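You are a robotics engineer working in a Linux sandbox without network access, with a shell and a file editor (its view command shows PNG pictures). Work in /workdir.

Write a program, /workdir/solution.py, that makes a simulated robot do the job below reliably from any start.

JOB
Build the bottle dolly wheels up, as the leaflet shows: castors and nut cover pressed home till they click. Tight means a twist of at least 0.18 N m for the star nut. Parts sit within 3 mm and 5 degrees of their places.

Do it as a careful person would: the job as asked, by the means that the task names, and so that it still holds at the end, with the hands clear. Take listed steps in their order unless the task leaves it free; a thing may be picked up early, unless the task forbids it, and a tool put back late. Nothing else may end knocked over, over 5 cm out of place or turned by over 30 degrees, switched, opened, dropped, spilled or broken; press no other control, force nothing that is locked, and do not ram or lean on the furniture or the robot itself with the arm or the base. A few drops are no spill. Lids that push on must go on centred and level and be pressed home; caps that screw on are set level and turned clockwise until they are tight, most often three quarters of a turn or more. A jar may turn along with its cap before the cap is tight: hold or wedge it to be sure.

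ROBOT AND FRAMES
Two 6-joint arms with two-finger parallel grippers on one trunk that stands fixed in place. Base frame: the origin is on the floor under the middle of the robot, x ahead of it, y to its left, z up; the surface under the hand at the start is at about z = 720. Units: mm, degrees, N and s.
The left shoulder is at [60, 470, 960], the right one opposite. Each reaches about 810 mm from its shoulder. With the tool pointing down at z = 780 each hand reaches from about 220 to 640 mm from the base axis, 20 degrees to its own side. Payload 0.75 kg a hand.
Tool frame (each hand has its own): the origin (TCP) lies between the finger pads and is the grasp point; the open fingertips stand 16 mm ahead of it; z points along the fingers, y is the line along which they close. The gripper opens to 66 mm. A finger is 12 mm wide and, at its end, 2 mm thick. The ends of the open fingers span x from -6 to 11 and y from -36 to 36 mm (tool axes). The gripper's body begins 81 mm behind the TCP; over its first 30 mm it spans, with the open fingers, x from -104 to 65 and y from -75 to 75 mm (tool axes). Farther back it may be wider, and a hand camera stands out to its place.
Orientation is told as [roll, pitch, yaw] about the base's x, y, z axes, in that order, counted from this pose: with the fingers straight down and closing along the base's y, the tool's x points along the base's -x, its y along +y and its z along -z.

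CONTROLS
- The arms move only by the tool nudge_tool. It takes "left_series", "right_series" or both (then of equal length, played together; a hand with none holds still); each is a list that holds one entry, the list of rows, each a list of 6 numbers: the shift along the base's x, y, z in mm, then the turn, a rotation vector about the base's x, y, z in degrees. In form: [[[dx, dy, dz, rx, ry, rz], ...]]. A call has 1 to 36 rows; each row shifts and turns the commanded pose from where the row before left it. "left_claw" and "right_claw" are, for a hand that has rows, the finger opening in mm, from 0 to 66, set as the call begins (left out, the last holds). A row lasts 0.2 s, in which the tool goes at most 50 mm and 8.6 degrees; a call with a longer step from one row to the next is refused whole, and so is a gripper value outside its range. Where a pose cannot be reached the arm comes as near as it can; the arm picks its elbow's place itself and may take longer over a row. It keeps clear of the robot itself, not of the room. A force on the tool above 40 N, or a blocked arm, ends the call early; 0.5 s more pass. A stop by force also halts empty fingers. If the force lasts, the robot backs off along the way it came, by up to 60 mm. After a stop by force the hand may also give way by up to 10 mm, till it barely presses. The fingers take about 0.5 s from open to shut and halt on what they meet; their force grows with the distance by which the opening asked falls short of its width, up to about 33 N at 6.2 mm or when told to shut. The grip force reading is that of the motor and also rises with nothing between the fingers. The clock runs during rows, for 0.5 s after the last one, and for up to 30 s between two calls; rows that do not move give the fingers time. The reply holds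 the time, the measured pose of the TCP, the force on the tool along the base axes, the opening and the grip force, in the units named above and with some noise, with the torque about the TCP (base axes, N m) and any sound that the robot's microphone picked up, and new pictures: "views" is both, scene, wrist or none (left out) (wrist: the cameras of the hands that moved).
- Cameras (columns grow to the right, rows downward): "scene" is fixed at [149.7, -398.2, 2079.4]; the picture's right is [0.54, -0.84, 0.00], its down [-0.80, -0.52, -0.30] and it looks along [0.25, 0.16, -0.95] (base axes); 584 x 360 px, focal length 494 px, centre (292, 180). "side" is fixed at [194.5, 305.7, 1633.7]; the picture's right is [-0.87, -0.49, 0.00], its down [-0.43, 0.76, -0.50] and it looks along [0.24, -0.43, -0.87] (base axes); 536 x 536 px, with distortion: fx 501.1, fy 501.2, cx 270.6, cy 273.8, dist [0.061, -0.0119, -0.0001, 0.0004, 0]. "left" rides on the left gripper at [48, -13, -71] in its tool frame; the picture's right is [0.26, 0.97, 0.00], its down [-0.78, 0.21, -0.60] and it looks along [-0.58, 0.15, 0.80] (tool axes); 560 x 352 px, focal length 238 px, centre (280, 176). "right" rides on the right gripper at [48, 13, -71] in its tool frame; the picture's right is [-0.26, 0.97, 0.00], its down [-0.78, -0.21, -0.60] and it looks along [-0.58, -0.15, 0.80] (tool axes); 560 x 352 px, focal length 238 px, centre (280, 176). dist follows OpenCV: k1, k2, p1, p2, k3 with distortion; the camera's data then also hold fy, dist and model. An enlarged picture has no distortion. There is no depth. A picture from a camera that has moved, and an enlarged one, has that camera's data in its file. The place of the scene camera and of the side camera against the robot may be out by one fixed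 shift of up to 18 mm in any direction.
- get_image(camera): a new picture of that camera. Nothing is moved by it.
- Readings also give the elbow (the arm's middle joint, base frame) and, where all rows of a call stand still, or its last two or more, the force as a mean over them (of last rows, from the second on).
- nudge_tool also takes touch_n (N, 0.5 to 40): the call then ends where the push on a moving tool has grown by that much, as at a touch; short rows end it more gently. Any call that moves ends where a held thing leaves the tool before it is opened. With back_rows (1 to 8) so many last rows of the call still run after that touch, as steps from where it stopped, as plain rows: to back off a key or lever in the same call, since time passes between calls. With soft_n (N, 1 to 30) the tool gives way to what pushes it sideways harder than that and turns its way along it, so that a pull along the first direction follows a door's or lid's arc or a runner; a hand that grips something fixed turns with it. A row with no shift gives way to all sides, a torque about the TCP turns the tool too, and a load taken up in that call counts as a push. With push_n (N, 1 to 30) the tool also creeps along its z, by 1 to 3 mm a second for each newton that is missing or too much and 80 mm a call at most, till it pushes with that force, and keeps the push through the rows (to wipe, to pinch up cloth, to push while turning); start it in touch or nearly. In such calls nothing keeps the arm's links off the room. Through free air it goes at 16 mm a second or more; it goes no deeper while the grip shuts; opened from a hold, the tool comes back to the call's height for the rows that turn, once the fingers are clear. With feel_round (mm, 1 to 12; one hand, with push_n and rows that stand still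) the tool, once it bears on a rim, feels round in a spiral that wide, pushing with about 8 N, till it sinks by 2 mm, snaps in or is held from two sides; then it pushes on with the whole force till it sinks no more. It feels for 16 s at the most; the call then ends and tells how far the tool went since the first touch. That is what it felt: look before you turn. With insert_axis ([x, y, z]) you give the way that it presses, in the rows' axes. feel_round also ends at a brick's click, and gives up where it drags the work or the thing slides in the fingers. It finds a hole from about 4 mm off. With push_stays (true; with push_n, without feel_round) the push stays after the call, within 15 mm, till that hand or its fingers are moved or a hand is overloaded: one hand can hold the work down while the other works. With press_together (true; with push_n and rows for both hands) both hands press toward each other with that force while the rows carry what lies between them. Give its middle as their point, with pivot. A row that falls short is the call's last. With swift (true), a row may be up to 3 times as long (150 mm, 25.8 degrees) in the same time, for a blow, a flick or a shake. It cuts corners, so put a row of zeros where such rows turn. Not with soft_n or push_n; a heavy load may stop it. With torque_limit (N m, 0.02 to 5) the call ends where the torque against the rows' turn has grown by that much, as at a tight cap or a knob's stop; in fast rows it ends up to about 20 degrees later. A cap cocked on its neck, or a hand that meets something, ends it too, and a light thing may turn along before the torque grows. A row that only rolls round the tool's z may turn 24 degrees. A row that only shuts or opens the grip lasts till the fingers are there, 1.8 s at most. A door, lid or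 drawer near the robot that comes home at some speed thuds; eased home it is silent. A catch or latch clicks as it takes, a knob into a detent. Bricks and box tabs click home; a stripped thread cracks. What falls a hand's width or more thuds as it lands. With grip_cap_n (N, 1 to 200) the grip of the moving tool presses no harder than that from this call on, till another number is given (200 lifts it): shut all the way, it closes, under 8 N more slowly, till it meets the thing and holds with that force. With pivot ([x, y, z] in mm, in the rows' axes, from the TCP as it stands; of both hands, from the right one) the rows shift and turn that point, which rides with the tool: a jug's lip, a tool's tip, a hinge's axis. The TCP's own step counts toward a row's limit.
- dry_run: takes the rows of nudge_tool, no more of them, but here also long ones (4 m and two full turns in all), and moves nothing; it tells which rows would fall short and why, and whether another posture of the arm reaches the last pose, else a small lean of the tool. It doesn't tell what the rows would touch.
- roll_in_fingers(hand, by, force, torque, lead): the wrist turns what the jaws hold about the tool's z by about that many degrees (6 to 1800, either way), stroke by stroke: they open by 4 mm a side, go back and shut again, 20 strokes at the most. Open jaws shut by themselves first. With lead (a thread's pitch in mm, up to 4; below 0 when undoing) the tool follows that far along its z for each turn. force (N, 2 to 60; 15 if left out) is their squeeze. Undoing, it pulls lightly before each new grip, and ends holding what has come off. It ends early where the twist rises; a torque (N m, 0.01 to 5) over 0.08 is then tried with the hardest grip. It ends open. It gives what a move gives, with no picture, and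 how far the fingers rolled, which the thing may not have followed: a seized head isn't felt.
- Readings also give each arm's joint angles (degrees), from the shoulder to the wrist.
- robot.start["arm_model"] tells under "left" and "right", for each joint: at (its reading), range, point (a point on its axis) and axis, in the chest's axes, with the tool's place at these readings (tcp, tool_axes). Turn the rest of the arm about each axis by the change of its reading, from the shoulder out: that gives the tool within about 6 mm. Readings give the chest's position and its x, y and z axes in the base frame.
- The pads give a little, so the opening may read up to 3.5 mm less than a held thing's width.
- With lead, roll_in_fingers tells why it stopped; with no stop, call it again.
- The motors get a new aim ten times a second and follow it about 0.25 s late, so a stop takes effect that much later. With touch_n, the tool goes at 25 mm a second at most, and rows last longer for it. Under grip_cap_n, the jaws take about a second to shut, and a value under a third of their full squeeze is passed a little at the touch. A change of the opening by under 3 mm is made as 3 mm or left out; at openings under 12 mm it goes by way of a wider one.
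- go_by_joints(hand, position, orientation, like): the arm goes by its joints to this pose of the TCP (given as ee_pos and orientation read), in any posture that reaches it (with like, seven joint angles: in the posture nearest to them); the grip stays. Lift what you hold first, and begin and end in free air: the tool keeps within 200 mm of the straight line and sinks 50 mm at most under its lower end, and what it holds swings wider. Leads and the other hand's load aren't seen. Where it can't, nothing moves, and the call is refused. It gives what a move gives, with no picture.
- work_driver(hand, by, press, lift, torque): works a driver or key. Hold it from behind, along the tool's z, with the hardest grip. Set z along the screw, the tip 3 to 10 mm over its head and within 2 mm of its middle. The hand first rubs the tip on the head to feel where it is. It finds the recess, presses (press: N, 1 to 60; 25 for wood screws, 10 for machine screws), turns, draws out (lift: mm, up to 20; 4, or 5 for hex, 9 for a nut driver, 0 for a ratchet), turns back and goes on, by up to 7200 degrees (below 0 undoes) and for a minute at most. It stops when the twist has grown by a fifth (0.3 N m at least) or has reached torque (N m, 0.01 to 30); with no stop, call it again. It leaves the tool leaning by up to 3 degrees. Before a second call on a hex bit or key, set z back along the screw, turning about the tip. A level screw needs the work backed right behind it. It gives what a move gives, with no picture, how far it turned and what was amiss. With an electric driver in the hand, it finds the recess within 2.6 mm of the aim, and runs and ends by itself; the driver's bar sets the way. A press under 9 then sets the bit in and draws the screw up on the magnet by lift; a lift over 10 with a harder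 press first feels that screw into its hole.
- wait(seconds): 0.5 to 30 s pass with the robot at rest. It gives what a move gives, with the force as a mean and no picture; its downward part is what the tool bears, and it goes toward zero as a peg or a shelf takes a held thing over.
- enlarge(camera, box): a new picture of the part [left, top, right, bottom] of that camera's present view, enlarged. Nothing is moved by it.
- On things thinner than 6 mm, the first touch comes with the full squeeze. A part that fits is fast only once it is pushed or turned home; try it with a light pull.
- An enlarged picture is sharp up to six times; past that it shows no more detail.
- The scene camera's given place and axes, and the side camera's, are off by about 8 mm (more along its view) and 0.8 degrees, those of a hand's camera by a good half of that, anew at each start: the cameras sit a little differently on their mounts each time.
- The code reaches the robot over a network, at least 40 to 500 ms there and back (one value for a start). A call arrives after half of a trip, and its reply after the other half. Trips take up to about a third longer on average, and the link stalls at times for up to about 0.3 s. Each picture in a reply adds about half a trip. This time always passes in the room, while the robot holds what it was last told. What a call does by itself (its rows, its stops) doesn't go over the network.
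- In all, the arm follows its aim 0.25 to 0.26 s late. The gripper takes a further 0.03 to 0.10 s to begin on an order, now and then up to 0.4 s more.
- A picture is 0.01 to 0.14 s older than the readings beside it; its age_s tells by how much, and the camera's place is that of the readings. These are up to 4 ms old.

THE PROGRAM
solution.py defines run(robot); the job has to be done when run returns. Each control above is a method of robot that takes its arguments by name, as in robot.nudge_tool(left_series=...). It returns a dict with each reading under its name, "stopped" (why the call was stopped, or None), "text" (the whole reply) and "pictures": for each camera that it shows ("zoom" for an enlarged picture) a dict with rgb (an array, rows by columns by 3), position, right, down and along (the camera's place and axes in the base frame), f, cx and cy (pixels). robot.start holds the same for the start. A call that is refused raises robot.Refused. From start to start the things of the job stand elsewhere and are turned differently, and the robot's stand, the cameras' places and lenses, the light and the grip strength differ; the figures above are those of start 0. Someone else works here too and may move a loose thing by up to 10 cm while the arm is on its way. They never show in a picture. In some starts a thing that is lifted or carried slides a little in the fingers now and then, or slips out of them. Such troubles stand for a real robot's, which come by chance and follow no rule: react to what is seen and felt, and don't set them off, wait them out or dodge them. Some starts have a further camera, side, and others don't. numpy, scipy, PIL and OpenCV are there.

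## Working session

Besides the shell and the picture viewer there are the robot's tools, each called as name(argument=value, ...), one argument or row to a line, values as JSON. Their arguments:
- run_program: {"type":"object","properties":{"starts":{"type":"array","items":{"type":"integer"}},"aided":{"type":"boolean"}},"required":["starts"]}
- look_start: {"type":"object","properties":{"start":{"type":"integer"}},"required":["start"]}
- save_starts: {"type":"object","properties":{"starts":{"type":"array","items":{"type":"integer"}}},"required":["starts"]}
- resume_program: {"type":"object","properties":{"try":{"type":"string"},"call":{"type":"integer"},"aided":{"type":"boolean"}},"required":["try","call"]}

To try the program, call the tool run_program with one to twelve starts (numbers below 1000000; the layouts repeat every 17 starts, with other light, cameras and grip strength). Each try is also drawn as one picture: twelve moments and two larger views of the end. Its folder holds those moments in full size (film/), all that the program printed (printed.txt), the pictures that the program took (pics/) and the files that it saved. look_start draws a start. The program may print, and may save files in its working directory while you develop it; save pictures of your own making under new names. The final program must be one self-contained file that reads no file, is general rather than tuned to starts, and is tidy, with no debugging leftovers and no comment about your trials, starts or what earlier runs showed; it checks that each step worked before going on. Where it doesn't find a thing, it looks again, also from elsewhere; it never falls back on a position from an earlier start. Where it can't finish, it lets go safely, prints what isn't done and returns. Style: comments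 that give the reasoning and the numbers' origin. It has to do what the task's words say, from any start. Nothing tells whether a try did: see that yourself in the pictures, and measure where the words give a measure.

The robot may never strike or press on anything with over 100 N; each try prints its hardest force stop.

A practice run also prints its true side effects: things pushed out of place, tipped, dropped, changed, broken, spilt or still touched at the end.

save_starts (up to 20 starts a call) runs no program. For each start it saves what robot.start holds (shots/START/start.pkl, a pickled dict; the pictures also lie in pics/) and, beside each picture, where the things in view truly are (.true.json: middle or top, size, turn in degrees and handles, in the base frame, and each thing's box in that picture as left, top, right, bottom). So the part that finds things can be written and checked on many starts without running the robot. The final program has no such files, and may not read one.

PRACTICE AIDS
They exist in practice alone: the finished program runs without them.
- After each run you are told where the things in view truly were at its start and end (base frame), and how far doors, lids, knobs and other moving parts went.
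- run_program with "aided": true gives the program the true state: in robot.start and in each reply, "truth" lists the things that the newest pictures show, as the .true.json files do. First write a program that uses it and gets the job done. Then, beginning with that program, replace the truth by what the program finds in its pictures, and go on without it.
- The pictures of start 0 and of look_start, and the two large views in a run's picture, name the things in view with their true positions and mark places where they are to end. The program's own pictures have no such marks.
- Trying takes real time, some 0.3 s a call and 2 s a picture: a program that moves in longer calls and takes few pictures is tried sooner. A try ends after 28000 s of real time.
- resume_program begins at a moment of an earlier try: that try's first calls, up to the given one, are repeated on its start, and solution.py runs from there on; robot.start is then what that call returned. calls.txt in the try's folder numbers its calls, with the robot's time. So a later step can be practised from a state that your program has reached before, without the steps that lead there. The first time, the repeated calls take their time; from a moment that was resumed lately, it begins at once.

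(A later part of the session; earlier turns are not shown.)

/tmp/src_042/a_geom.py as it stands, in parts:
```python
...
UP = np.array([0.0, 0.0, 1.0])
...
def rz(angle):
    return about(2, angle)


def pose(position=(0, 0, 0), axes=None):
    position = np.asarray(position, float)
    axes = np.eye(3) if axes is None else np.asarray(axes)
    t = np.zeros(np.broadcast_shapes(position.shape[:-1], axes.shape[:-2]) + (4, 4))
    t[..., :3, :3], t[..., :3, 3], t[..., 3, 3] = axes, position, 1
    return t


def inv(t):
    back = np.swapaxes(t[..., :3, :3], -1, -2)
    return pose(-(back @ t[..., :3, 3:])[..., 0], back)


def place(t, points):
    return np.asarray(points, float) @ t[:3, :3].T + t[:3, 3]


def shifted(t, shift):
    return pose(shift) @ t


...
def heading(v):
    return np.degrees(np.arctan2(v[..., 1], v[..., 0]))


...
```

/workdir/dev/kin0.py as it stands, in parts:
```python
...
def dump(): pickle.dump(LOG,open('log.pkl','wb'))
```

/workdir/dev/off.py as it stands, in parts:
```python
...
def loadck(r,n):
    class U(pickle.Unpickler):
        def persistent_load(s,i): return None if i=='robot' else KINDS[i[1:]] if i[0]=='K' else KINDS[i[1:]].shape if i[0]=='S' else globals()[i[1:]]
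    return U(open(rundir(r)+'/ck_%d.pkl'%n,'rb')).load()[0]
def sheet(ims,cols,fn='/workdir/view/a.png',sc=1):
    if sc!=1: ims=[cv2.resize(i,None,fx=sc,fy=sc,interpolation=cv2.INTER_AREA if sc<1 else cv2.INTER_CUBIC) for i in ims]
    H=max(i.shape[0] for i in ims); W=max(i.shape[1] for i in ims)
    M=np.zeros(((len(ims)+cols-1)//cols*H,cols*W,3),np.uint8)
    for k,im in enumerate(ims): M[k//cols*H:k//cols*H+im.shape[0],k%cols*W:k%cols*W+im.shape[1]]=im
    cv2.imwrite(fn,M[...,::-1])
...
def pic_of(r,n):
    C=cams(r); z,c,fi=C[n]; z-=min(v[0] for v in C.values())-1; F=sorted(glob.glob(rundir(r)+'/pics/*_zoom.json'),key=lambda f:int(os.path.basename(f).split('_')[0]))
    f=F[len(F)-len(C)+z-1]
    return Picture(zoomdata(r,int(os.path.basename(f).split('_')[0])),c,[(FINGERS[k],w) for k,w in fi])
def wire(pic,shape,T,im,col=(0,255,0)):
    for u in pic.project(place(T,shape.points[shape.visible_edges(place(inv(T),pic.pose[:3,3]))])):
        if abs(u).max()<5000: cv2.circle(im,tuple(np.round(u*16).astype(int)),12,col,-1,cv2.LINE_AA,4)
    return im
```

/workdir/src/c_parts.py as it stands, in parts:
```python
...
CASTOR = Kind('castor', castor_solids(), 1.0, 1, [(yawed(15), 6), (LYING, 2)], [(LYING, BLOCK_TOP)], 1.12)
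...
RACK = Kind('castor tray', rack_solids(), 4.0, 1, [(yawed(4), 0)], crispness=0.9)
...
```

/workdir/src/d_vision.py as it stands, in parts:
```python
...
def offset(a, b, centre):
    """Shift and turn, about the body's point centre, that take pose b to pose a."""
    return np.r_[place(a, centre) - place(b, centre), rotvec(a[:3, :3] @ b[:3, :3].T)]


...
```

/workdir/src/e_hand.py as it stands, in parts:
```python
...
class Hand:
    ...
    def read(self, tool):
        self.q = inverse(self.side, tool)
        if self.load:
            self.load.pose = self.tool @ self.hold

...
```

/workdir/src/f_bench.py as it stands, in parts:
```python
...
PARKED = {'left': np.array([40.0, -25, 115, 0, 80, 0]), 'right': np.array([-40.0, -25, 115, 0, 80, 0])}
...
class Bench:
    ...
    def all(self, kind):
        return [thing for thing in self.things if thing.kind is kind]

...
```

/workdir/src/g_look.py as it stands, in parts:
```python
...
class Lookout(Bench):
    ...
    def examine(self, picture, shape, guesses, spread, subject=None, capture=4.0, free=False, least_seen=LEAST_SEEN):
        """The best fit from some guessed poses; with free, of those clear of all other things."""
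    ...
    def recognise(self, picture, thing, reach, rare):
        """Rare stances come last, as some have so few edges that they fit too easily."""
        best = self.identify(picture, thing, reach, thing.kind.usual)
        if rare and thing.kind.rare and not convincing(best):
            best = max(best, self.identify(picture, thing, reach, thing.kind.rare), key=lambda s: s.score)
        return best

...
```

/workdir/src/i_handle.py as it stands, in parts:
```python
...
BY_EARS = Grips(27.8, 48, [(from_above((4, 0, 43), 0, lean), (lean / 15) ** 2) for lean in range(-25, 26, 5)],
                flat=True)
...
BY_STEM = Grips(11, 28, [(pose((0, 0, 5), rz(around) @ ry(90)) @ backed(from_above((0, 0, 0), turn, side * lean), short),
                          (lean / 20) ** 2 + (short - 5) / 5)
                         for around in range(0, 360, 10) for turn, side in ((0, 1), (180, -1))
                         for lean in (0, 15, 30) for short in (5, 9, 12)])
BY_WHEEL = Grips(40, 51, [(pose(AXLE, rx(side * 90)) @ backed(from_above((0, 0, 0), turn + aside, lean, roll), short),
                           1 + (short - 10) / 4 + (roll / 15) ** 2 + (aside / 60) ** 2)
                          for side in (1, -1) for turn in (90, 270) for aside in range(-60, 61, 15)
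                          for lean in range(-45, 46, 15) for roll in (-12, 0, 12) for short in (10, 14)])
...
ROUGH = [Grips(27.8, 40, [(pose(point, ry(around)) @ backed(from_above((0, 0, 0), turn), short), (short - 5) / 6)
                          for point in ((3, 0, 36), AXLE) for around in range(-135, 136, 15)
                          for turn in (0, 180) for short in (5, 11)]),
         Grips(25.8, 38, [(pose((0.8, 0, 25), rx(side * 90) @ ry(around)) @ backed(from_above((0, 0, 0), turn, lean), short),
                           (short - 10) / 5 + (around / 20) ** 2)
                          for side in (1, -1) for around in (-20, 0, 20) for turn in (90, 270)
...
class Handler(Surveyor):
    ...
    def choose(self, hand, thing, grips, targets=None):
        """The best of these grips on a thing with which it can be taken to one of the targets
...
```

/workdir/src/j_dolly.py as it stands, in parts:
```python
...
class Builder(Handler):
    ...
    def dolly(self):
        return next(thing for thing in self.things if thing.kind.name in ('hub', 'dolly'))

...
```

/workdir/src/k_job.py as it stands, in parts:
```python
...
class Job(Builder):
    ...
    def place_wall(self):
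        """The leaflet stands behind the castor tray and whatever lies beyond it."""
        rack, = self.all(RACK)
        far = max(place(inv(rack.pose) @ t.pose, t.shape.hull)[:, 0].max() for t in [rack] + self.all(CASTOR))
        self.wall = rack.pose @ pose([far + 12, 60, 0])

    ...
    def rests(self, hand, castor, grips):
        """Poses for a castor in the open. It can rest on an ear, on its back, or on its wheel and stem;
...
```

```bash
cd /workdir; cat src/f_bench.py; cat src/e_hand.py
```

```text
# ---------------------------------------------------------------------------------------------
# The bench: what is known to be where, and moving the hands among it.
# ---------------------------------------------------------------------------------------------

PARKED = {'left': np.array([40.0, -25, 115, 0, 80, 0]), 'right': np.array([-40.0, -25, 115, 0, 80, 0])}
ROOM = 20.0  # kept free in travel, where the hand lags and cuts corners


class Thing:
    def __init__(self, kind, where):
        self.kind, self.shape, self.pose = kind, kind.shape, where
        self.source = where  # from where it was last picked up
        self.stray = False  # whether it has fallen or been moved, and may lie in the way
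        self.failed = []  # grips that did not work on it

    @property
    def centre(self):
        return place(self.pose, self.shape.centre)

    @property
    def tilt(self):
        return angle_between(self.pose[:3, 2], UP)

    @property
    def at_rest(self):
        """The pose, levelled if the thing can only stand on the table."""
        if self.kind in (TRAY, RACK, HUB) or self.kind.name == 'dolly':
            return pose([*self.pose[:2, 3], TABLE], rz(heading(self.pose[:3, 0])))
        return self.pose

    def surround(self, reach):
        """Points that span the thing and this much round it."""
        corners = box((-reach, reach), (-reach, reach), (0,))
        return (place(self.pose, self.shape.hull)[:, None] + corners).reshape(-1, 3)


def cheapest(costs, count):
    """The indices of the lowest costs, without infinite ones."""
    return np.argsort(costs, None)[:min(count, np.isfinite(costs).sum())]


def travel_time(a, b):
    """Roughly, in seconds: the wrist turns by 42 degrees a second, the big joints by 25."""
    return np.max(np.abs(a - b) / [25, 25, 30, 42, 42, 42], -1)


class Bench:
    def __init__(self, robot):
        self.robot = robot
        self.left, self.right = Hand(robot, 'left'), Hand(robot, 'right')
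        self.things = []
        self.wall, self.first_x = None, None  # the leaflet's pose, and how far off the hub was found
        # Until the parts are known, the hands keep above the tallest: a castor in its block.
        self.floor = TABLE + 78

    def other(self, hand):
        return self.left if hand is self.right else self.right

    def all(self, kind):
        return [thing for thing in self.things if thing.kind is kind]

    def obstacles(self, hand, ignore=()):
        other = self.other(hand)
        fixed = [(ROBOT_DECK, pose())] + ([] if self.wall is None else [(WALL, self.wall)])
        return ([(t.shape, t.pose) for t in self.things if t is not hand.load and t not in ignore]
                + fixed + other.fingers() + other.body(other.q))

    def gap(self, parts, obstacles, limit=ROOM):
        """The least distance of these (shape, pose) pairs from the table and the obstacles."""
        points = np.vstack([place(where, shape.skin) for shape, where in parts])
        limit = min(limit, points[:, 2].min() - self.floor)
        for shape, where in obstacles:
            if any(np.linalg.norm(place(at, part.centre) - place(where, shape.centre))
                   < part.radius + shape.radius + limit for part, at in parts):
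                limit = shape.distance(place(inv(where), points), limit)
        return limit

    def room(self, hand, q, opening=None, ignore=(), loaded=True):
        tool = hand.tool_at(q)
        parts = hand.fingers(tool, opening) + hand.body(q)
        if loaded and hand.load:
            parts.append((hand.load.shape, tool @ hand.hold))
        return self.gap(parts, self.obstacles(hand, ignore))

    def passes(self, hand, stops, opening, room):
        """Whether the way through these postures has so much room, except near its tight ends."""
        path = np.vstack([np.linspace(a, b, int(travel_time(a, b) * 10) + 2)[1:] for a, b in zip(stops, stops[1:])])
        tips = hand.tool_at(path)[:, :3, 3]
        needed = np.full(len(path), room - 0.1)
        for end in (stops[0], stops[-1]):
            away = np.linalg.norm(tips - hand.tool_at(end)[:3, 3], axis=1)
            needed = np.minimum(needed, self.room(hand, end, opening) - 2 + away * room / 100)
        return all(self.room(hand, q, opening) >= least for q, least in zip(path, needed))

    def detours(self, hand, goal):
        def raised(q, height, ahead=0):
            tool = hand.tool_at(q)
            inward = unit((SHOULDERS[hand.side] - tool[:3, 3]) * [1, 1, 0])
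            ways = [shifted(tool, height * (UP + share * inward) + [ahead, 0, 0]) for share in (0, 0.3, 0.7)]
            return [hand.joints(way) for way in ways if np.isfinite(hand.strain(way))][:1]

        yield []
        for height, ahead in ((30, 0), (70, 0), (30, 40), (130, 0), (90, 70), (200, 0)):
            up, down = raised(hand.q, height, ahead), raised(goal, height, ahead)
            yield from (up, down, up + down)
        yield raised(hand.q, 100) + [PARKED[hand.side]] + raised(goal, 100)

    def go(self, hand, goal, rest=0, opening=None):
        """Takes a hand to a posture by the shortest way that is free; slowly, if it is tight."""
        widest = max(hand.width, opening or 0)
        for room, pace in ((ROOM, 45), (ROOM / 3, 15)):
            for stops in self.detours(hand, goal):
                if self.passes(hand, [hand.q, *stops, goal], widest, room):
                    return hand.follow([*stops, goal], pace, rest, opening)
        raise Setback(f'the {hand.side} hand has no free way')

    def park(self, *hands):
        for hand in hands:
            if travel_time(hand.q, PARKED[hand.side]) > 0.2:
                self.go(hand, PARKED[hand.side])


# ---------------------------------------------------------------------------------------------
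# The arms. Link lengths and joint ranges are those of robot.start["arm_model"].
# ---------------------------------------------------------------------------------------------

SHOULDERS = {'left': np.array([60.0, 470.0, 960.0]), 'right': np.array([60.0, -470.0, 960.0])}
UPPER_ARM, FOREARM_LENGTH, HAND_LENGTH = np.array([60.0, 0.0, 300.0]), 300.0, 199.7
# The ranges less a margin, which also keeps the elbow and the wrist from standing straight.
LOWEST, HIGHEST = np.array([-120, -45, 26, -150, 14, -171]), np.array([120, 67, 150, 150, 120, 171])
# How far each joint trails its aim because of friction, as measured in free air.
PLAY = np.array([0.22, 0.6, 0.45, 0.14, 0.12, 0.3])
STIFFNESS = np.array([60, 265, 227, 10, 37, 10])  # N m per radian
HELD_UP = 10.0  # N; on the way down the joints' friction reads as 4 N at the most


class Setback(Exception):
    """A step did not work; it may be worth another attempt."""


class NoGrip(Setback):
    """A hand cannot get at a thing as it lies."""


class Lost(Setback):
    """A thing has left the fingers, or is not to be seen near its last place."""

    def __init__(self, thing):
        super().__init__(f'lost track of the {thing.kind.name}')
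        self.thing = thing


def forearm(side, q):
    """The forearm's pose, with its origin at the wrist."""
    upper = rz(q[..., 0]) @ ry(q[..., 1])
    lower = upper @ ry(q[..., 2])
    return pose(SHOULDERS[side] + upper @ UPPER_ARM + lower[..., 2] * FOREARM_LENGTH, lower)


def forward(side, q):
    wrist = pose(axes=rz(q[..., 3]) @ ry(q[..., 4]) @ rz(q[..., 5]))
    return forearm(side, q) @ wrist @ pose([0, 0, HAND_LENGTH])


def inverse(side, t):
    """The joint angles, elbow up and wrist bent down, for tool poses. Where a pose is too far,
    the elbow comes out straight, which is outside its range."""
    w = t[..., :3, 3] - t[..., :3, 2] * HAND_LENGTH - SHOULDERS[side]
    upper, kink = np.linalg.norm(UPPER_ARM), np.arctan2(UPPER_ARM[0], UPPER_ARM[2])
    cosine = (np.sum(w * w, -1) - upper ** 2 - FOREARM_LENGTH ** 2) / (2 * upper * FOREARM_LENGTH)
    bend = np.arccos(np.clip(cosine, -1, 1))
    pitch = (np.arctan2(np.hypot(w[..., 0], w[..., 1]), w[..., 2])
             - np.arctan2(FOREARM_LENGTH * np.sin(bend), upper + FOREARM_LENGTH * np.cos(bend)))
    a, b, c = heading(w), np.degrees(pitch - kink), np.degrees(bend + kink)
    m = np.swapaxes(rz(a) @ ry(b + c), -1, -2) @ t[..., :3, :3]
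    return np.stack([a, b, c, heading(m[..., 2]), np.degrees(np.arccos(np.clip(m[..., 2, 2], -1, 1))),
                     heading(m[..., 2, :] * [-1, 1, 1])], -1)


def sag(q):
    """How far its own weight bends the shoulder and the elbow, as measured in free air."""
    upper, lower = np.sin(np.radians([q[1] + 11, q[1] + q[2]]))
    return np.array([0, 0.9 * upper + 0.42 * lower, 0.47 * lower, 0, 0, 0])


def bend(side, q, force):
    """How far beyond a posture the joints must aim for the tool to push with a force there."""
    levers = (forward(side, q + 0.01 * np.eye(6)) - forward(side, q))[:, :3, 3] / np.radians(0.01)
    return np.degrees(levers @ force / 1000 / STIFFNESS)


def strain(q):
    """A cost for postures near the ends of the joints' ranges; infinite beyond them."""
    room = np.minimum(q - LOWEST, HIGHEST - q) / [10, 8, 16, 30, 20, 12]
    return np.where((room > 0).all(-1), np.sum(np.clip(1 - room, 0, 1) ** 2, -1), np.inf)


class Hand:
    """One arm. q is what its joints read; the true angles are q + offsets, and base is a
    shift that makes it agree with the other arm. aim is the posture that its motors were last
    given, from which the next rows are counted."""

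    def __init__(self, robot, side):
        self.robot, self.side = robot, side
        self.offsets, self.base, self.calibrated = np.zeros(6), np.zeros(3), False
        # The thing in the fingers, its pose in the tool's frame and its width between them; the
        # sort of grip, and the one that was meant.
        self.load, self.hold, self.girth, self.grips, self.meant = None, None, 0.0, None, None
        self.clicked = False  # whether a click was heard since it last reached for a thing
        self.lens, self.bias, self.pairs = dict(robot.start['pictures'][side]), np.zeros(3), []
        self.take(robot.start)
        self.reconcile(camera_pose(self.lens))
        self.mount = self.given_mount  # the camera's true pose in the tool's frame
        self.aim, self.opening = self.q - sag(self.q), self.width

    def take(self, reply):
        """Takes over the readings of a reply."""
        axes = Rotation.from_euler('xyz', reply[self.side + '_orientation'], degrees=True).as_matrix()
        self.reading = pose(reply[self.side + '_ee_pos'], axes @ DOWN_AXES)
        self.read(shifted(self.reading, self.bias))
        self.width = reply[self.side + '_grip_width']
        self.force = np.array(reply[self.side + '_wrist_force'])
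        self.moment = np.array(reply[self.side + '_moment'])
        self.stopped = reply.get('stopped')
        self.clicked |= bool(re.search('heard:.*(snap|click)', reply.get('text', '')))

    def read(self, tool):
        self.q = inverse(self.side, tool)
        if self.load:
            self.load.pose = self.tool @ self.hold

    def reconcile(self, camera):
        """The readings and the camera's data tell the tool's place up to 1.5 mm apart, by a fixed and
        level bias. Pairs of both, with the hand turned in several ways, tell that bias from the
        camera's given place on the gripper."""
        self.pairs.append((self.reading[:3, :3], inv(self.reading) @ camera))
        turns, mounts = (np.array(column) for column in zip(*self.pairs))
        terms = np.vstack([np.c_[turn.T, np.eye(3)] for turn in turns] + [np.diag([0.1, 0.1, 1, 0, 0, 0])])
        self.bias, at = np.split(np.linalg.lstsq(terms, np.r_[mounts[:, :3, 3].ravel(), np.zeros(6)], rcond=None)[0], 2)
        self.given_mount = pose(at, Rotation.from_matrix(mounts[:, :3, :3]).mean().as_matrix())

    @property
    def tool(self):
        return self.tool_at(self.q)

    def tool_at(self, q):
        return shifted(forward(self.side, q + self.offsets), self.base)

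    def joints(self, tool):
        return inverse(self.side, shifted(tool, -self.base)) - self.offsets

    def strain(self, tool):
        q = self.joints(tool)
        return np.where(q[..., 2] + self.offsets[2] > 22, strain(q), np.inf)

    def play(self, aims, rest=0, opening=None, **options):
        """Sends the motors through these aims, then holds still for some rows. Returns whether
        all rows ran."""
        poses = forward(self.side, np.array([self.aim, *aims]))
        rows = [np.round(offset(b, a, np.zeros(3)), 4).tolist() for a, b in zip(poses, poses[1:])]
        rows += [[0.0] * 6] * rest
        if opening is not None:
            self.opening = options[self.side + '_claw'] = float(np.clip(opening, 0, 66))
        for first in range(0, len(rows), 36):
            self.take(self.robot.nudge_tool(**{self.side + '_series': [rows[first:first + 36]]}, **options))
            if self.stopped:  # the robot then aims at where the hand is
                self.aim = self.q
                return False
        self.aim = np.array([self.aim, *aims])[-1]
        return True

    def in_rows(self, aims, pace):
        """These aims with as many more between them as keep the rows within pace mm, and within
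        the 8.6 degrees that a row may turn."""
        rows = [self.aim]
        for aim in aims:
            last = rows[-1]
            for count in itertools.count(1):
                part = np.linspace(last, aim, count + 1)
                poses = forward(self.side, part)
                turns = Rotation.from_matrix(poses[1:, :3, :3] @ np.swapaxes(poses[:-1, :3, :3], 1, 2))
                if (np.linalg.norm(np.diff(poses[:, :3, 3], axis=0), axis=1).max() <= pace
                        and np.degrees(turns.magnitude().max()) <= min(8.4, 2 + pace / 3)):
                    break
            rows += list(part[1:])
        return rows[1:]

    def follow(self, path, pace=45.0, rest=0, opening=None):
        """Goes through these postures in free air, aiming off by each joint's sag and play."""
        aims, last, lead = [], self.q, np.clip((self.aim + sag(self.q) - self.q) / PLAY, -1, 1)
        for q in path:
            lead = np.clip(lead + (q - last) / 0.15, -1, 1)
            aims.append(q - sag(q) + lead * PLAY)
            last = q
        self.check(self.play(self.in_rows(aims, pace), rest, opening))
        # In free air the true aim is near the reading, even where the robot could not follow a row.
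        self.aim = np.clip(self.aim, *(self.q - sag(self.q) + side * (3 * PLAY + 0.5) for side in (-1, 1)))

    def check(self, completed):
        if self.load and self.width < self.girth - 6:
            thing, self.load = self.load, None
            self.grip(self.girth + 16)
            raise Lost(thing)
        if not completed:
            raise Setback(f'the {self.side} hand was stopped: {self.stopped}')

    def straight(self, tool, step=25.0):
        """The postures along a straight line from here to a pose."""
        change = offset(tool, self.tool, np.zeros(3))
        count = int(max(np.linalg.norm(change[:3]) / step, np.linalg.norm(change[3:]) / 7)) + 1
        return [self.joints(moved(self.tool, change * k / count, np.zeros(3))) for k in range(1, count + 1)]

    def shift(self, *steps, pace=8.0, rest=1, **options):
        """Shifts the aim without turning it. Against something, each mm gives about a newton."""
        poses, at = [], forward(self.side, self.aim)
        for step in steps:
            count = int(np.linalg.norm(step) / pace) + 1
            poses += [shifted(at, np.multiply(step, k / count)) for k in range(1, count + 1)]
            at = poses[-1]
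        return self.play(inverse(self.side, np.array(poses)), rest, **options)

    def relax(self):
        """Aims at where the hand is, so that it neither pushes nor jumps when it lets go."""
        self.play(self.in_rows([self.q - sag(self.q)], 8.0), 1)

    def press(self, tools, push, pace=6.0, **options):
        """Goes through poses at which something holds the tool up, pushing down with a force.
        Aiming the tool deeper would also tilt it, as the shoulder gives more than the wrist; so
        each joint aims ahead by its own share."""
        aims = [q - sag(q) + bend(self.side, q, -push * UP) for q in self.joints(np.array(tools))]
        return self.play(self.in_rows(aims, pace), 2, **options)

    def axes_of_approach(self, tool, way):
        """Sideways, outward from the shoulder, and way itself, bent a little if that spares
        the elbow from dragging."""
        outward = unit(forearm(self.side, self.joints(tool))[:3, 3] - SHOULDERS[self.side])
        if abs(way @ outward) < 0.1:
            way = unit(way - outward * (way @ outward))
        return np.array([unit(np.cross(outward, way)), unit(outward - way * (way @ outward)), way])

    def run_up(self, aim, axes):
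        """Backs straight off and comes up to an aim. The swerve leaves the waist and the elbow free of
        tension, and the straight part takes up the shoulder's play."""
        stops = [shifted(aim, np.dot([swerve, swerve, -back], axes))
                 for back, swerve in ((22, -5), (22, -5), (16, 1.5), (12, 1.5), (8, 0), (4, 0), (0, 0))]
        here = forward(self.side, self.aim)
        clear = shifted(here, -axes[2] * np.clip(12 - axes[2] @ (aim - here)[:3, 3], 0, 12))
        aims = inverse(self.side, np.array([clear] + stops))
        self.check(self.play([*self.in_rows(aims[:2], 25.0), *aims[2:]]))

    def line_up(self, tool, way, distance, point=(0, 0, 0), within=0.5):
        """Gets ready to move a point of the tool into this pose, along way, from a distance.
        Returns the step that then remains.

        Friction lets the hand stop some mm off, and swallows small corrections or even reverses
        them. But the same run-up gives the same miss; so the hand repeats its run-up, aiming off
        by the last miss."""
        axes = self.axes_of_approach(tool, way)
        start = shifted(tool, -axes[2] * distance)
        goal = self.joints(start)
        lead = np.clip((goal - self.joints(shifted(start, -8 * axes[2]))) / PLAY, -1, 1) * PLAY
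        aim, gain = forward(self.side, goal - sag(goal) + lead), 1.0
        for attempt in range(8):
            self.run_up(aim, axes)
            miss = offset(start, self.tool, point)
            if self.force[2] > HELD_UP:  # aiming off would only press harder
                break
            if attempt < 2 and np.linalg.norm(miss[3:]) > 0.9:  # turns go in steps of over half a degree
                aim = moved(aim, miss, point)
            elif np.all(np.abs(axes[:2] @ miss[:3]) < np.array([1, 1.8]) * within * (1 + attempt / 6)):
                break
            else:  # run-ups scatter by 0.4 mm, so later misses count for less
                aim, gain = shifted(aim, gain * miss[:3]), max(0.4, 0.6 * gain)
        if abs(axes[2] @ miss[:3]) < 1.5:  # what was learnt here also serves the next moves
            self.aim = self.aim + 0.7 * (self.q - sag(self.q) + lead - self.aim)
        return axes[2] * (axes[2] @ offset(tool, self.tool, point)[:3])

    def grip(self, opening):
        self.play([], 1, opening)

    def squared(self, hold):
        """The pads draw a part into their middle and square it to them."""
        point = self.meant[:3, 3]
        return moved(hold, offset(inv(self.meant), hold, point) * [0, 1, 0, 1, 0, 1], point)

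    def fingers(self, tool=None, opening=None):
        tool, opening = self.tool if tool is None else tool, self.width if opening is None else opening
        return [(finger, tool @ pose([0, side * opening / 2, 0])) for finger, side in zip(FINGERS, (1, -1))]

    def body(self, q):
        return [(PALM, self.tool_at(q)), (FOREARM, shifted(forearm(self.side, q + self.offsets), self.base))]

    def picture(self, points):
        """A picture from this hand's camera, enlarged about these points. Its data tell the
        present pose."""
        data = enlarged(self.robot, self.side, self.lens, self.tool @ self.mount, points)
        if not self.calibrated:
            self.reconcile(camera_pose(data))
        self.read(camera_pose(data) @ inv(self.given_mount))
        return Picture(data, self.tool @ self.mount, self.fingers())


def enlarged(robot, name, lens, camera, points):
    """The part of a camera's view that holds these points. Enlarged pictures are free of
    distortion and stay sharp up to six times."""
    size, v = np.array(lens['rgb'].shape[1::-1], float), place(inv(camera), points)
    pixels = np.clip(v[:, :2] / np.maximum(v[:, 2:], 5) * lens['f'] + [lens['cx'], lens['cy']], 0, size)
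    half = size / 2 * np.clip(np.max(np.ptp(pixels, axis=0) / size), 1 / 6, 1)
    middle = np.clip((pixels.min(0) + pixels.max(0)) / 2, half, size - half)
    reply = robot.enlarge(camera=name, box=np.r_[middle - half, middle + half].round(1).tolist())
    return dict(reply['pictures']['zoom'], white=lens.get('white'))
```

```bash
cd /workdir; grep -n 'STEP\|SETBACK' runs/056_start165/dev.log | tail -30; awk '/CHECKPOINT.*677/{f=1} f' runs/056_start165/dev.log | head -60; cat runs/056_start165/printed.txt | tail -60
```

```text
25:[27 61] STEP calibrate right 75s cpu 5s
54:[53 71] STEP take_stock  84s cpu 15s
83:[73 114] STEP site_hub  48s cpu 1s
108:[99 164] STEP calibrate left 82s cpu 4s
116:[105 164] STEP g arm 5 [(n 10s cpu 2s
170:[139 215] STEP add arm 1 93s cpu 2s
228:[171 255] STEP add arm 2 78s cpu 2s
304:[217 322] STEP add arm 3 149s cpu 5s
370:[255 376] STEP add arm 4 108s cpu 2s
377:[258 379] SETBACK the left hand finds no grip on the arm
464:[310 447] STEP add arm 5 136s cpu 3s
516:[343 496] STEP add clamp plate 1 102s cpu 4s
697:[472 706] STEP add star nut 1 801s cpu 8s
747:[500 748] STEP add nut cover 1 94s cpu 4s
804:[533 797] STEP add castor 1 116s cpu 5s
855:[563 846] STEP add castor 2 101s cpu 5s
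929:[612 919] STEP add castor 3 109s cpu 6s
935:[615 926] SETBACK the right hand finds no grip on the castor
1030:[677 1030] STEP add castor 4 198s cpu 12s
1032:[677 1030] SETBACK no castor can be gripped as it lies
1033:[677 1030] SETBACK no castor can be gripped as it lies
1034:[677 1030] SETBACK no castor can be gripped as it lies
1035:[677 1030] SETBACK no castor can be gripped as it lies
1036:[677 1030] SETBACK no castor can be gripped as it lies
1037:[677 1030] SETBACK no castor can be gripped as it lies
1038:[677 1030] SETBACK no castor can be gripped as it lies
1039:[677 1030] SETBACK no castor can be gripped as it lies
1040:[677 1030] SETBACK no castor can be gripped as it lies
1041:[677 1030] SETBACK no castor can be gripped as it lies
[677 1030] CHECKPOINT add castor 4 677
[677 1030] SETBACK no castor can be gripped as it lies
[677 1030] SETBACK no castor can be gripped as it lies
[677 1030] SETBACK no castor can be gripped as it lies
[677 1030] SETBACK no castor can be gripped as it lies
[677 1030] SETBACK no castor can be gripped as it lies
[677 1030] SETBACK no castor can be gripped as it lies
[677 1030] SETBACK no castor can be gripped as it lies
[677 1030] SETBACK no castor can be gripped as it lies
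[677 1030] SETBACK no castor can be gripped as it lies
[677 1030] SETBACK no castor can be gripped as it lies
[677 1030] > withdraw left
[678 1042]    nudge l 23 [-167.1  600.7  227.3   10.    -5.6  -20.8]  -> [262.3, 640.1, 1059.3] F [2.1, 1.3, 2.0] M [0.02, -0.01, 0.04] w 42.9 
[678 1042] > withdraw right
[678 1042] END cpu 92
Cannot finish: no castor can be gripped as it lies
Not fitted: 1 x castor
```

View /workdir/runs/056_start165/film.png

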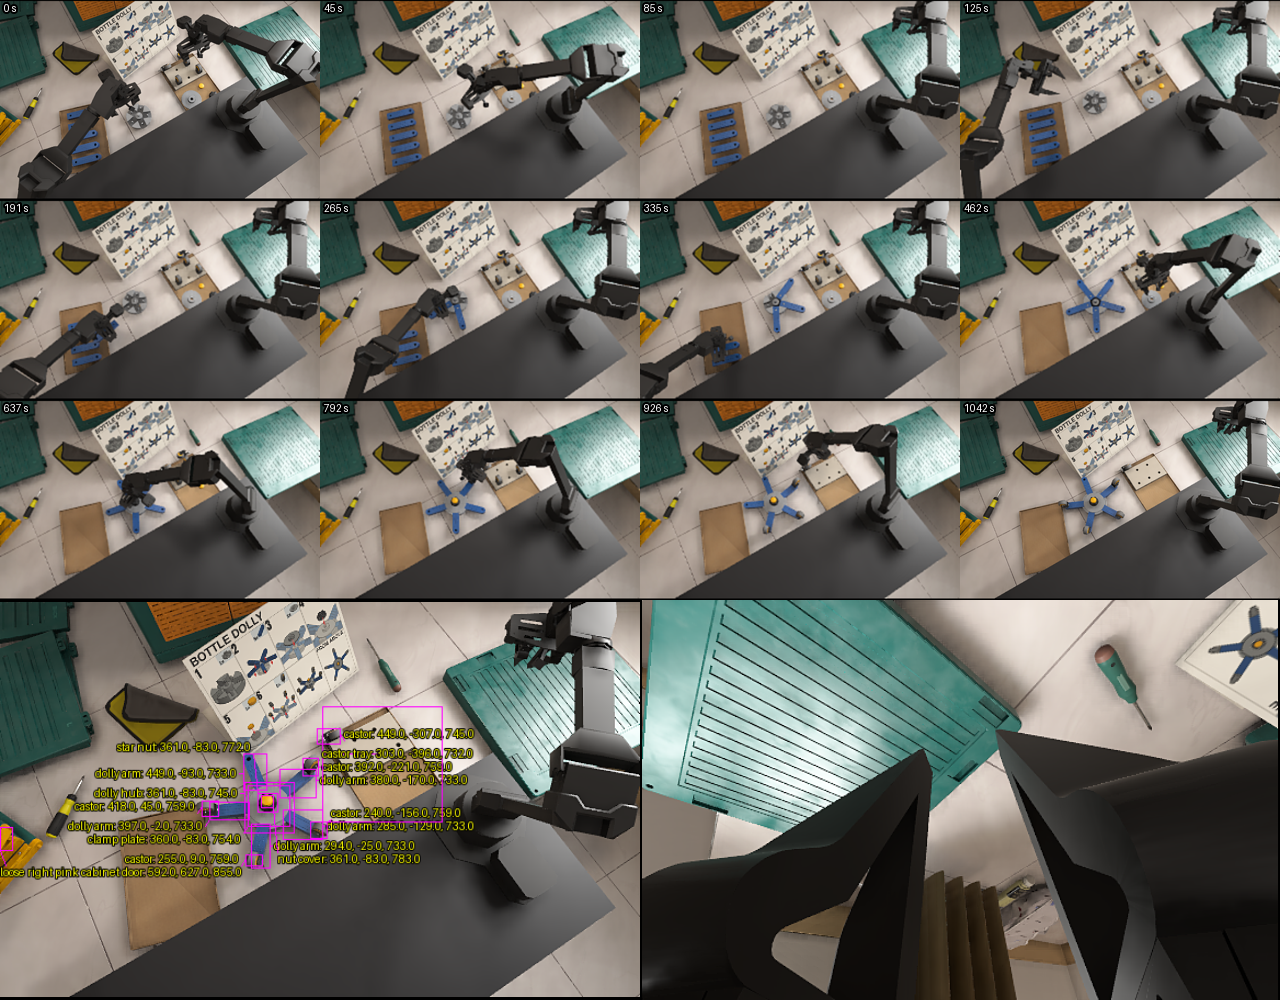

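```bash
cd /workdir; ls runs/055_start148/ck_* | sort -t_ -k3 -n | tail -6; grep -n 'STEP\|SETBACK\|> grasp\|> move\|> put_down\|hand_over' runs/055_start148/dev.log | tail -40; grep -n 'fit#.*castor' runs/055_start148/dev.log | awk -F'[][]' '$2+0>940' | head -30; ls runs | grep -E 'start(12|29|46|63|80|97|114|131|148|165)$'
```

```text
runs/055_start148/ck_747.pkl
runs/055_start148/ck_778.pkl
runs/055_start148/ck_823.pkl
runs/055_start148/ck_867.pkl
runs/055_start148/ck_940.pkl
runs/055_start148/ck_1035.pkl
902:[596 1163] STEP add clamp plate 1 97s cpu 4s
904:[596 1163] > grasp right
953:[627 1220] > grasp right
982:[649 1262] > grasp right
1011:[671 1308] > grasp right
1040:[693 1354] > grasp right
1076:[719 1401] STEP add star nut 1 586s cpu 9s
1078:[719 1401] > grasp right
1123:[747 1454] STEP add nut cover 1 90s cpu 8s
1125:[747 1454] > grasp right
1177:[778 1507] STEP add castor 1 78s cpu 4s
1180:[778 1507] > grasp right
1198:[793 1529] > grasp right
1245:[823 1586] STEP add castor 2 111s cpu 5s
1248:[823 1586] > grasp right
1266:[838 1609] > grasp right
1313:[867 1662] STEP add castor 3 112s cpu 5s
1315:[867 1662] > move right
1316:[867 1662] > grasp right
1329:[877 1679] > put_down right
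1339:[883 1690] > grasp right
1353:[893 1707] > hand_over right
1428:[940 1801] STEP add castor 4 189s cpu 9s
1432:[941 1807] > grasp right
1453:[958 1836] > grasp right
1457:[961 1840] SETBACK the right hand finds no grip on the castor
1458:[961 1840] > move right
1459:[961 1840] > grasp right
1474:[972 1860] > put_down right
1480:[975 1868] SETBACK the right hand was stopped: stopped in row 6 (right hand): the force on the tool passed its limit at 42 N (the readings are from after the stop); the commanded pose is now the measured one
1481:[975 1868] > move right
1482:[975 1868] > put_down right
1492:[978 1874] SETBACK the right hand was stopped: stopped in row 7 (right hand): the force on the tool passed its limit at 40 N (the readings are from after the stop); the commanded pose is now the measured one
1494:[978 1874] > put_down right
1510:[984 1889] SETBACK the castor has come off its support
1511:[984 1889] > move right
1512:[984 1889] > put_down right
1534:[993 1908] > grasp right
1560:[1005 1936] > hand_over right
1629:[1035 2000] STEP add castor 5 260s cpu 11s
1455:[960 1840] fit#465 castor e0.70 w0.66 c0.93 s0.99 [ 449.8 -306.1  747.1] yaw -49.3 tilt 63.8 px/mm 3.3
1461:[963 1843] fit#467 castor e0.70 w0.65 c0.91 s0.98 [ 449.8 -305.9  747.1] yaw -49.5 tilt 63.7 px/mm 3.2
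1464:[966 1849] fit#469 castor e0.66 w0.64 c0.94 s0.97 [ 450.8 -305.8  746.7] yaw -49.5 tilt 64.0 px/mm 4.4
1472:[972 1860] fit#470 castor e0.29 w0.26 c0.58 s0.89 [ 450.8 -305.3  785.8] yaw -53.9 tilt 63.7 px/mm 6.0
1473:[972 1860] fit#471 castor e0.28 w0.24 c0.57 s0.88 [ 450.  -305.2  785.6] yaw -52.8 tilt 64.2 px/mm 5.9
1537:[995 1913] fit#472 castor e0.17 w0.13 c0.68 s0.86 [ 388.2 -377.6  754.4] yaw 32.7 tilt 0.1 px/mm 3.0
1538:[995 1913] fit#473 castor e0.24 w0.20 c0.60 s1.00 [ 392.4 -381.4  764.7] yaw 7.8 tilt 56.2 px/mm 3.2
1539:[995 1913] fit#474 castor e0.71 w0.69 c0.74 s0.96 [ 394.6 -383.4  762.4] yaw 78.0 tilt 89.9 px/mm 3.2
1545:[999 1925] fit#476 castor e0.64 w0.62 c0.92 s0.71 [ 395.1 -383.   761.6] yaw 78.0 tilt 90.4 px/mm 3.3
1558:[1005 1936] fit#477 castor e0.00 w0.00 c0.00 s0.00 [ 8.5  0.  36. ] yaw 0.0 tilt 0.0 px/mm 0.5
1559:[1005 1936] fit#478 castor e0.00 w0.00 c0.00 s0.00 [ 8.5  0.  36. ] yaw 0.0 tilt 0.0 px/mm 0.5
1565:[1008 1946] fit#479 castor e0.69 w0.68 c0.91 s1.00 [386.5  73.5 825.9] yaw -2.1 tilt 62.3 px/mm 3.0
1568:[1010 1949] fit#480 castor e0.67 w0.66 c0.91 s1.00 [386.5  73.8 825.6] yaw -1.8 tilt 62.2 px/mm 3.1
1591:[1020 1974] fit#481 castor e0.68 w0.66 c0.86 s0.93 [403.2  69.  816.6] yaw 61.5 tilt 1.5 px/mm 4.5
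1604:[1026 1984] fit#484 castor e0.68 w0.67 c0.82 s0.93 [438.7  52.1 788.2] yaw 61.5 tilt 0.8 px/mm 4.5
1611:[1029 1988] fit#487 castor e0.70 w0.67 c0.88 s0.93 [437.9  51.4 776. ] yaw 61.6 tilt 1.0 px/mm 4.5
025_start12
040_start46
041_start12
042_start63
043_start63
044_start63
047_start97
048_start97
051_start114
055_start148
056_start165
```

```bash
cd /workdir; cat > dev/t40.py <<'EOF'
exec(open('/workdir/dev/off.py').read())
os.chdir('/tmp')
b=loadck('055_start148',940)
for s in b.seats: s.__dict__.setdefault('doubted',False)
c=b.all(CASTOR)[0]
print('known',c.centre,c.tilt)
p=pic_of('055_start148',963)
c.pose=shifted(c.pose,np.array([449.8,-306,747])-c.centre)
s=b.recognise(p,c,20,True); print(s.edges,place(s.pose,c.shape.centre)); c.pose=s.pose
print(np.round(c.pose,3).tolist())
b.locate_neighbours
b.place_wall()
import time
b.left.q=PARKED['left'].copy()
names={id(BY_EARS):'ears',id(BY_STEM):'stem',id(ROUGH[0]):'r-ears',id(ROUGH[1]):'r-edges',id(BY_WHEEL):'wheel'}
for hand in (b.right,):
  for g in [BY_EARS,BY_STEM]+ROUGH:
    t=time.time()
    r=b.rests(hand,c,g) if g in ROUGH else None
    a=b.choose(hand,c,g); d=b.choose(hand,c,g,r) if r else None
    print(hand.side,names[id(g)],a and round(a[0],1),d and round(d[0],1),'%.1fs'%(time.time()-t))
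im=p.rgb.copy(); wire(p,c.shape,c.pose,im); rack=b.all(RACK)[0]; wire(p,rack.shape,rack.pose,im,(255,0,0)); sheet([p.rgb,im],2)
pickle.dump(c.pose,open('/workdir/dev/lean12.pkl','wb'))
print(inv(rack.pose)@c.pose)
EOF
python3 dev/t40.py
```

```text
known [ 455.02 -306.52  738.62] 62.75300755210645
0.6988164140862692 [ 449.79 -305.92  747.17]
[[0.425, 0.876, -0.227, 454.328], [-0.497, 0.017, -0.868, -270.465], [-0.756, 0.482, 0.443, 737.666], [0.0, 0.0, 0.0, 1.0]]
right ears None None 0.0s
right stem 1.9 None 0.2s
right r-ears None None 0.0s
right r-edges None None 0.1s
right wheel None None 0.6s
[[  0.42   0.88  -0.23 149.9 ]
 [ -0.5    0.01  -0.87 119.27]
 [ -0.76   0.48   0.44  15.3 ]
 [  0.     0.     0.     1.  ]]
```

View /workdir/view/a.png

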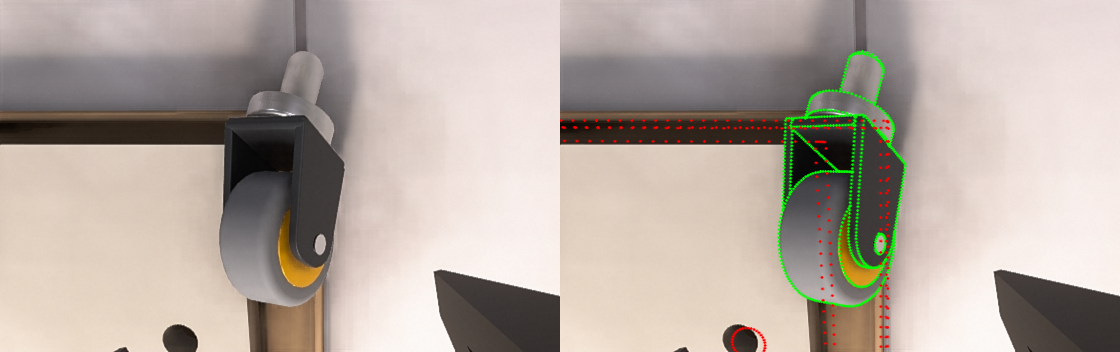

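```bash
cd /workdir; sed -n 1428,1472p runs/055_start148/dev.log | cut -c1-200; cat > dev/t41.py <<'EOF'
exec(open('/workdir/dev/off.py').read())
os.chdir('/tmp')
b=loadck('055_start148',940)
c=b.all(CASTOR)[0]; c.pose=pickle.load(open('/workdir/dev/lean12.pkl','rb'))
rack=b.all(RACK)[0]
p=pic_of('055_start148',964)
s=b.examine(p,rack.shape,[rack.at_rest],(4,4,1,0.1,0.1,1),rack,least_seen=0.12); print(s.edges,offset(s.pose,rack.pose,np.zeros(3)))
rack.pose=s.pose
print('low',place(c.pose,c.shape.hull)[:,2].min(), rack.pose[2,3])
b.left.q=PARKED['left'].copy()
names={id(BY_EARS):'ears',id(BY_STEM):'stem',id(ROUGH[0]):'r-ears',id(ROUGH[1]):'r-edges',id(BY_WHEEL):'wheel'}
old=b.wall
def test(tag):
  hand=b.right; out=[]
  for g in [BY_STEM]+ROUGH:
    r=b.rests(hand,c,g) if g in ROUGH else None
    a=b.choose(hand,c,g); d=b.choose(hand,c,g,r) if r else None
    out.append((names[id(g)],a and round(a[0],1),d and round(d[0],1)))
  print(tag,out)
test('old wall')
b.place_wall(); test('new wall'); print(offset(b.wall,old,np.zeros(3)))
b.wall=None; test('no wall')
b.place_wall()
z=rack.pose
for dz in (-3,-1.5,1.5,3,5):
    rack.pose=shifted(z,dz*UP); test('dz %s'%dz)
EOF
python3 dev/t41.py
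```

```text
[940 1801] STEP add castor 4 189s cpu 9s
[940 1801] CHECKPOINT add castor 4 940
[940 1801] > swing_dolly
[941 1807]    nudge l 23 [-92.3 599.2 229.9   9.7  -6.  -52.2]  -> [262.3, 637.7, 1061.5] F [2.4, 1.6, 1.7] M [-0.03, -0.04, 0.06] w 43.0 
[941 1807] > grasp right
[942 1811]    nudge r 18 [ 131.5  485.  -127.6   26.4   22.2  -16.1] {'right_claw': 66.0} -> [389.1, -158.0, 930.1] F [-3.6, -3.8, -0.4] M [-0.04, -0.01, 0.1] w 65.5 
[943 1811] fit#462 dolly e0.71 w0.69 c0.93 s0.70 [355.9 -92.1 762.5] yaw -116.7 tilt 0.7 px/mm 1.4
[945 1816]    nudge r 10 [-110.5   77.9 -137.2  -15.8  -18.9   53.9] {'right_claw': 44.0} -> [281.6, -78.5, 797.2] F [0.6, 0.1, 2.2] M [-0.09, 0.05, -0.1] w 43.7 
[946 1816] fit#463 dolly e0.68 w0.63 c0.90 s0.50 [355.2 -92.8 762.5] yaw -116.6 tilt 1.0 px/mm 1.3
[947 1819]    nudge r 8 [  1.9   1.4 -30.    1.1  -0.3  -0.3]  -> [283.6, -77.4, 767.5] F [-0.5, -0.4, 1.7] M [-0.03, 0.04, 0.05] w 43.7 
[948 1821]    nudge r 8 [-2.9  0.1 -1.7  0.   0.   0. ]  -> [279.5, -77.7, 764.4] F [-0.4, -1.3, 1.2] M [-0.09, 0.05, 0.03] w 43.7 
[948 1821] lined up [  1.01  -0.51 -22.58   0.51   0.02  -0.29] step [ -0.21  -0.95 -22.55]
[949 1823]    nudge r 4 [ -0.2  -0.9 -22.6   0.    0.    0. ]  -> [280.1, -77.3, 743.4] F [0.1, 0.3, 1.1] M [-0.07, 0.06, 0.0] w 43.7 
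[949 1823] shifted [  0.96   0.24 -21.05   0.34  -0.25  -0.  ]
[950 1824]    nudge r 2 [ 0.   0.  -1.5  0.   0.   0. ]  -> [280.0, -77.6, 741.3] F [0.9, 0.7, 1.5] M [-0.04, 0.06, 0.05] w 43.7 
[950 1824] shifted [-0.09 -0.31 -2.12 -0.1   0.01 -0.01]
[951 1826]    nudge r 1 [0. 0. 0. 0. 0. 0.] {'right_claw': 0.0} -> [280.0, -77.8, 741.2] F [0.8, 0.8, 5.0] M [-0.21, 0.14, 0.14] w 29.0 
[951 1826] > slide right
[952 1828]    nudge r 8 [ 18.5 -51.    5.6  -0.5   0.2  34.9]  -> [290.7, -126.9, 741.5] F [-1.1, 4.2, 0.9] M [-0.53, -0.3, -0.35] w 29.0 
[952 1828] > let_go right
[953 1829]    nudge r 2 [-5.1  4.6 -0.4 -0.1  0.5 -0.3]  -> [290.7, -127.0, 741.5] F [-0.2, 0.8, -0.6] M [-0.31, -0.24, -0.03] w 29.0 
[954 1831]    nudge r 1 [0. 0. 0. 0. 0. 0.] {'right_claw': 45.0} -> [290.7, -127.0, 741.5] F [1.3, 0.7, -0.8] M [0.04, -0.05, 0.03] w 45.1 
[955 1833]    nudge r 6 [ 0.4 -1.3 48.8  0.2 -0.4 -0.3]  -> [288.8, -129.5, 784.5] F [-0.3, 0.0, -2.7] M [0.03, -0.06, -0.06] w 45.1 
[956 1836]    nudge r 9 [ 88.8 -31.4 154.4  14.8  13.  -44.6] {'right_claw': 66.0} -> [380.0, -156.0, 936.4] F [-0.2, -0.7, -2.8] M [0.03, -0.09, 0.05] w 66.0 
[957 1836] fit#464 dolly e0.71 w0.67 c0.93 s0.70 [367.6 -91.1 762.7] yaw -82.6 tilt 0.4 px/mm 1.4
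[958 1836] > grasp right
[959 1840]    nudge r 10 [  76.9 -193.2 -133.6  -10.8   11.   -56.3] {'right_claw': 66.0} -> [458.6, -346.4, 817.3] F [0.2, -0.4, 1.2] M [0.01, 0.06, 0.05] w 66.0 
[960 1840] fit#465 castor e0.70 w0.66 c0.93 s0.99 [ 449.8 -306.1  747.1] yaw -49.3 tilt 63.8 px/mm 3.3
[961 1840] fit#466 tray e0.75 w0.72 c0.96 s0.29 [ 302.5 -388.5  732.9] yaw 0.9 tilt 0.1 px/mm 1.7
[961 1840] SETBACK the right hand finds no grip on the castor
[961 1840] > move right
[961 1840] > grasp right
[962 1843]    nudge r 3 [-4.3  3.8 17.   0.2 -1.   0.6] {'right_claw': 66.0} -> [453.5, -347.3, 824.0] F [5.1, 0.3, -2.7] M [0.01, -0.03, -0.01] w 66.0 
[963 1843] fit#467 castor e0.70 w0.65 c0.91 s0.98 [ 449.8 -305.9  747.1] yaw -49.5 tilt 63.7 px/mm 3.2
[964 1843] fit#468 tray e0.79 w0.71 c0.96 s0.30 [ 302.7 -387.8  733.5] yaw 0.2 tilt 0.0 px/mm 1.7
[965 1849]    nudge r 14 [  7.6   1.5 -17.9 -15.9  24.6 -81.7] {'right_claw': 51.0} -> [462.8, -345.3, 816.9] F [0.0, 0.3, 2.4] M [-0.07, 0.06, 0.01] w 51.1 
[966 1849] fit#469 castor e0.66 w0.64 c0.94 s0.97 [ 450.8 -305.8  746.7] yaw -49.5 tilt 64.0 px/mm 4.4
[967 1852]    nudge r 8 [ -6.9   4.7 -28.6   0.5   0.4  -0. ]  -> [456.8, -341.2, 787.5] F [0.1, -0.7, 1.2] M [-0.07, 0.04, 0.03] w 51.1 
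[968 1854]    nudge r 8 [-1.1  1.  -0.8  0.   0.   0. ]  -> [455.7, -340.2, 786.6] F [-0.4, 0.0, 2.3] M [-0.02, 0.03, 0.01] w 51.1 
[968 1854] lined up [ -6.94   4.19 -23.97   0.2   -0.03   0.04] step [ -6.95   4.1  -23.98]
[969 1856]    nudge r 5 [ -7.    4.1 -24.    0.    0.    0. ]  -> [448.7, -335.5, 762.3] F [0.1, -0.6, 2.5] M [-0.05, 0.07, -0.02] w 51.1 
[969 1856] shifted [ -6.9    4.43 -24.48  -0.26   0.07  -0.33]
[970 1857]    nudge r 1 [0. 0. 0. 0. 0. 0.] {'right_claw': 0.0} -> [448.3, -335.3, 761.9] F [-1.4, -0.6, 1.5] M [0.03, 0.02, -0.01] w 38.6 
[971 1860]    nudge r 8 [ 8.3  0.5 50.9 -0.2 -1.8 -0.6]  -> [448.1, -336.2, 800.1] F [0.3, 0.4, -3.4] M [0.08, -0.07, 0.03] w 38.6 
[972 1860] fit#470 castor e0.29 w0.26 c0.58 s0.89 [ 450.8 -305.3  785.8] yaw -53.9 tilt 63.7 px/mm 6.0
0.8070001952691404 [-2.28  0.22 -0.79  0.1  -0.02 -0.19]
low 731.7956331349593 721.472679489031
old wall [('stem', np.float64(1.6), None), ('r-ears', None, None), ('r-edges', None, None), ('wheel', np.float64(3.1), np.float64(3.4))]
new wall [('stem', np.float64(1.9), None), ('r-ears', None, None), ('r-edges', None, None), ('wheel', None, None)]
[-35.18  -2.32   1.81   0.09  -0.06   0.02]
no wall [('stem', np.float64(1.6), None), ('r-ears', None, None), ('r-edges', np.float64(6.1), np.float64(6.2)), ('wheel', np.float64(2.2), np.float64(2.5))]
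dz -3 [('stem', np.float64(1.9), None), ('r-ears', None, None), ('r-edges', None, None), ('wheel', None, None)]
dz -1.5 [('stem', np.float64(1.9), None), ('r-ears', None, None), ('r-edges', None, None), ('wheel', None, None)]
dz 1.5 [('stem', np.float64(1.9), None), ('r-ears', None, None), ('r-edges', None, None), ('wheel', None, None)]
dz 3 [('stem', np.float64(1.9), None), ('r-ears', None, None), ('r-edges', None, None), ('wheel', None, None)]
dz 5 [('stem', np.float64(1.9), None), ('r-ears', None, None), ('r-edges', None, None), ('wheel', None, None)]
```

```bash
cd /workdir; cat > dev/t42.py <<'EOF'
exec(open('/workdir/dev/off.py').read())
os.chdir('/tmp')
b=loadck('056_start165',677)
c=b.all(CASTOR)[0]; print(c.centre,c.tilt)
rack=b.all(RACK)[0]; print(rack.centre,b.dolly.centre,heading(b.dolly.pose[:3,0]))
T=pickle.load(open('/workdir/dev/lean12.pkl','rb')); print('scene err',offset(c.pose,T,c.shape.centre))
b.left.q=PARKED['left'].copy()
names={id(BY_EARS):'ears',id(BY_STEM):'stem',id(ROUGH[0]):'r-ears',id(ROUGH[1]):'r-edges',id(BY_WHEEL):'wheel'}
old=b.wall
def test(tag):
  hand=b.right; out=[]
  for g in [BY_STEM]+ROUGH:
    r=b.rests(hand,c,g) if g in ROUGH else None
    a=b.choose(hand,c,g); d=b.choose(hand,c,g,r) if r else None
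    out.append((names[id(g)],a and round(float(a[0]),1),d and round(float(d[0]),1)))
  print(tag,out)
test('as known')
c.pose=T
test('true, old wall')
b.place_wall(); test('new wall'); print(offset(b.wall,old,np.zeros(3)))
b.wall=None; test('no wall')
b.wall=old
d=b.dolly.pose
for a in (12,24,36,48,60):
    b.dolly.pose=d@pose(axes=rz(a)); test('dolly %d'%a)
EOF
python3 dev/t42.py
```

```text
[ 459.79 -315.72  738.67] 63.1542779399634
[ 307.5  -391.99  732.92] [354.42 -86.49 760.72] -150.975696602618
scene err [10.   -9.8  -8.5  -0.02  2.12 -2.51]
as known [('stem', None, None), ('r-ears', None, None), ('r-edges', None, None), ('wheel', None, None)]
true, old wall [('stem', 0.7, None), ('r-ears', None, None), ('r-edges', None, None), ('wheel', 3.8, 4.1)]
new wall [('stem', None, None), ('r-ears', None, None), ('r-edges', None, None), ('wheel', None, None)]
[-38.12   2.07   0.79   0.02   0.04  -0.57]
no wall [('stem', 0.7, None), ('r-ears', None, None), ('r-edges', 6.1, 6.2), ('wheel', 3.2, 3.5)]
dolly 12 [('stem', None, None), ('r-ears', None, None), ('r-edges', None, None), ('wheel', 3.8, 4.1)]
dolly 24 [('stem', None, None), ('r-ears', None, None), ('r-edges', None, None), ('wheel', 3.8, 4.1)]
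dolly 36 [('stem', 1.5, None), ('r-ears', None, None), ('r-edges', None, None), ('wheel', 3.8, 4.1)]
dolly 48 [('stem', 0.7, None), ('r-ears', None, None), ('r-edges', None, None), ('wheel', 3.8, 4.1)]
dolly 60 [('stem', 0.7, None), ('r-ears', None, None), ('r-edges', None, None), ('wheel', 3.8, 4.1)]
```

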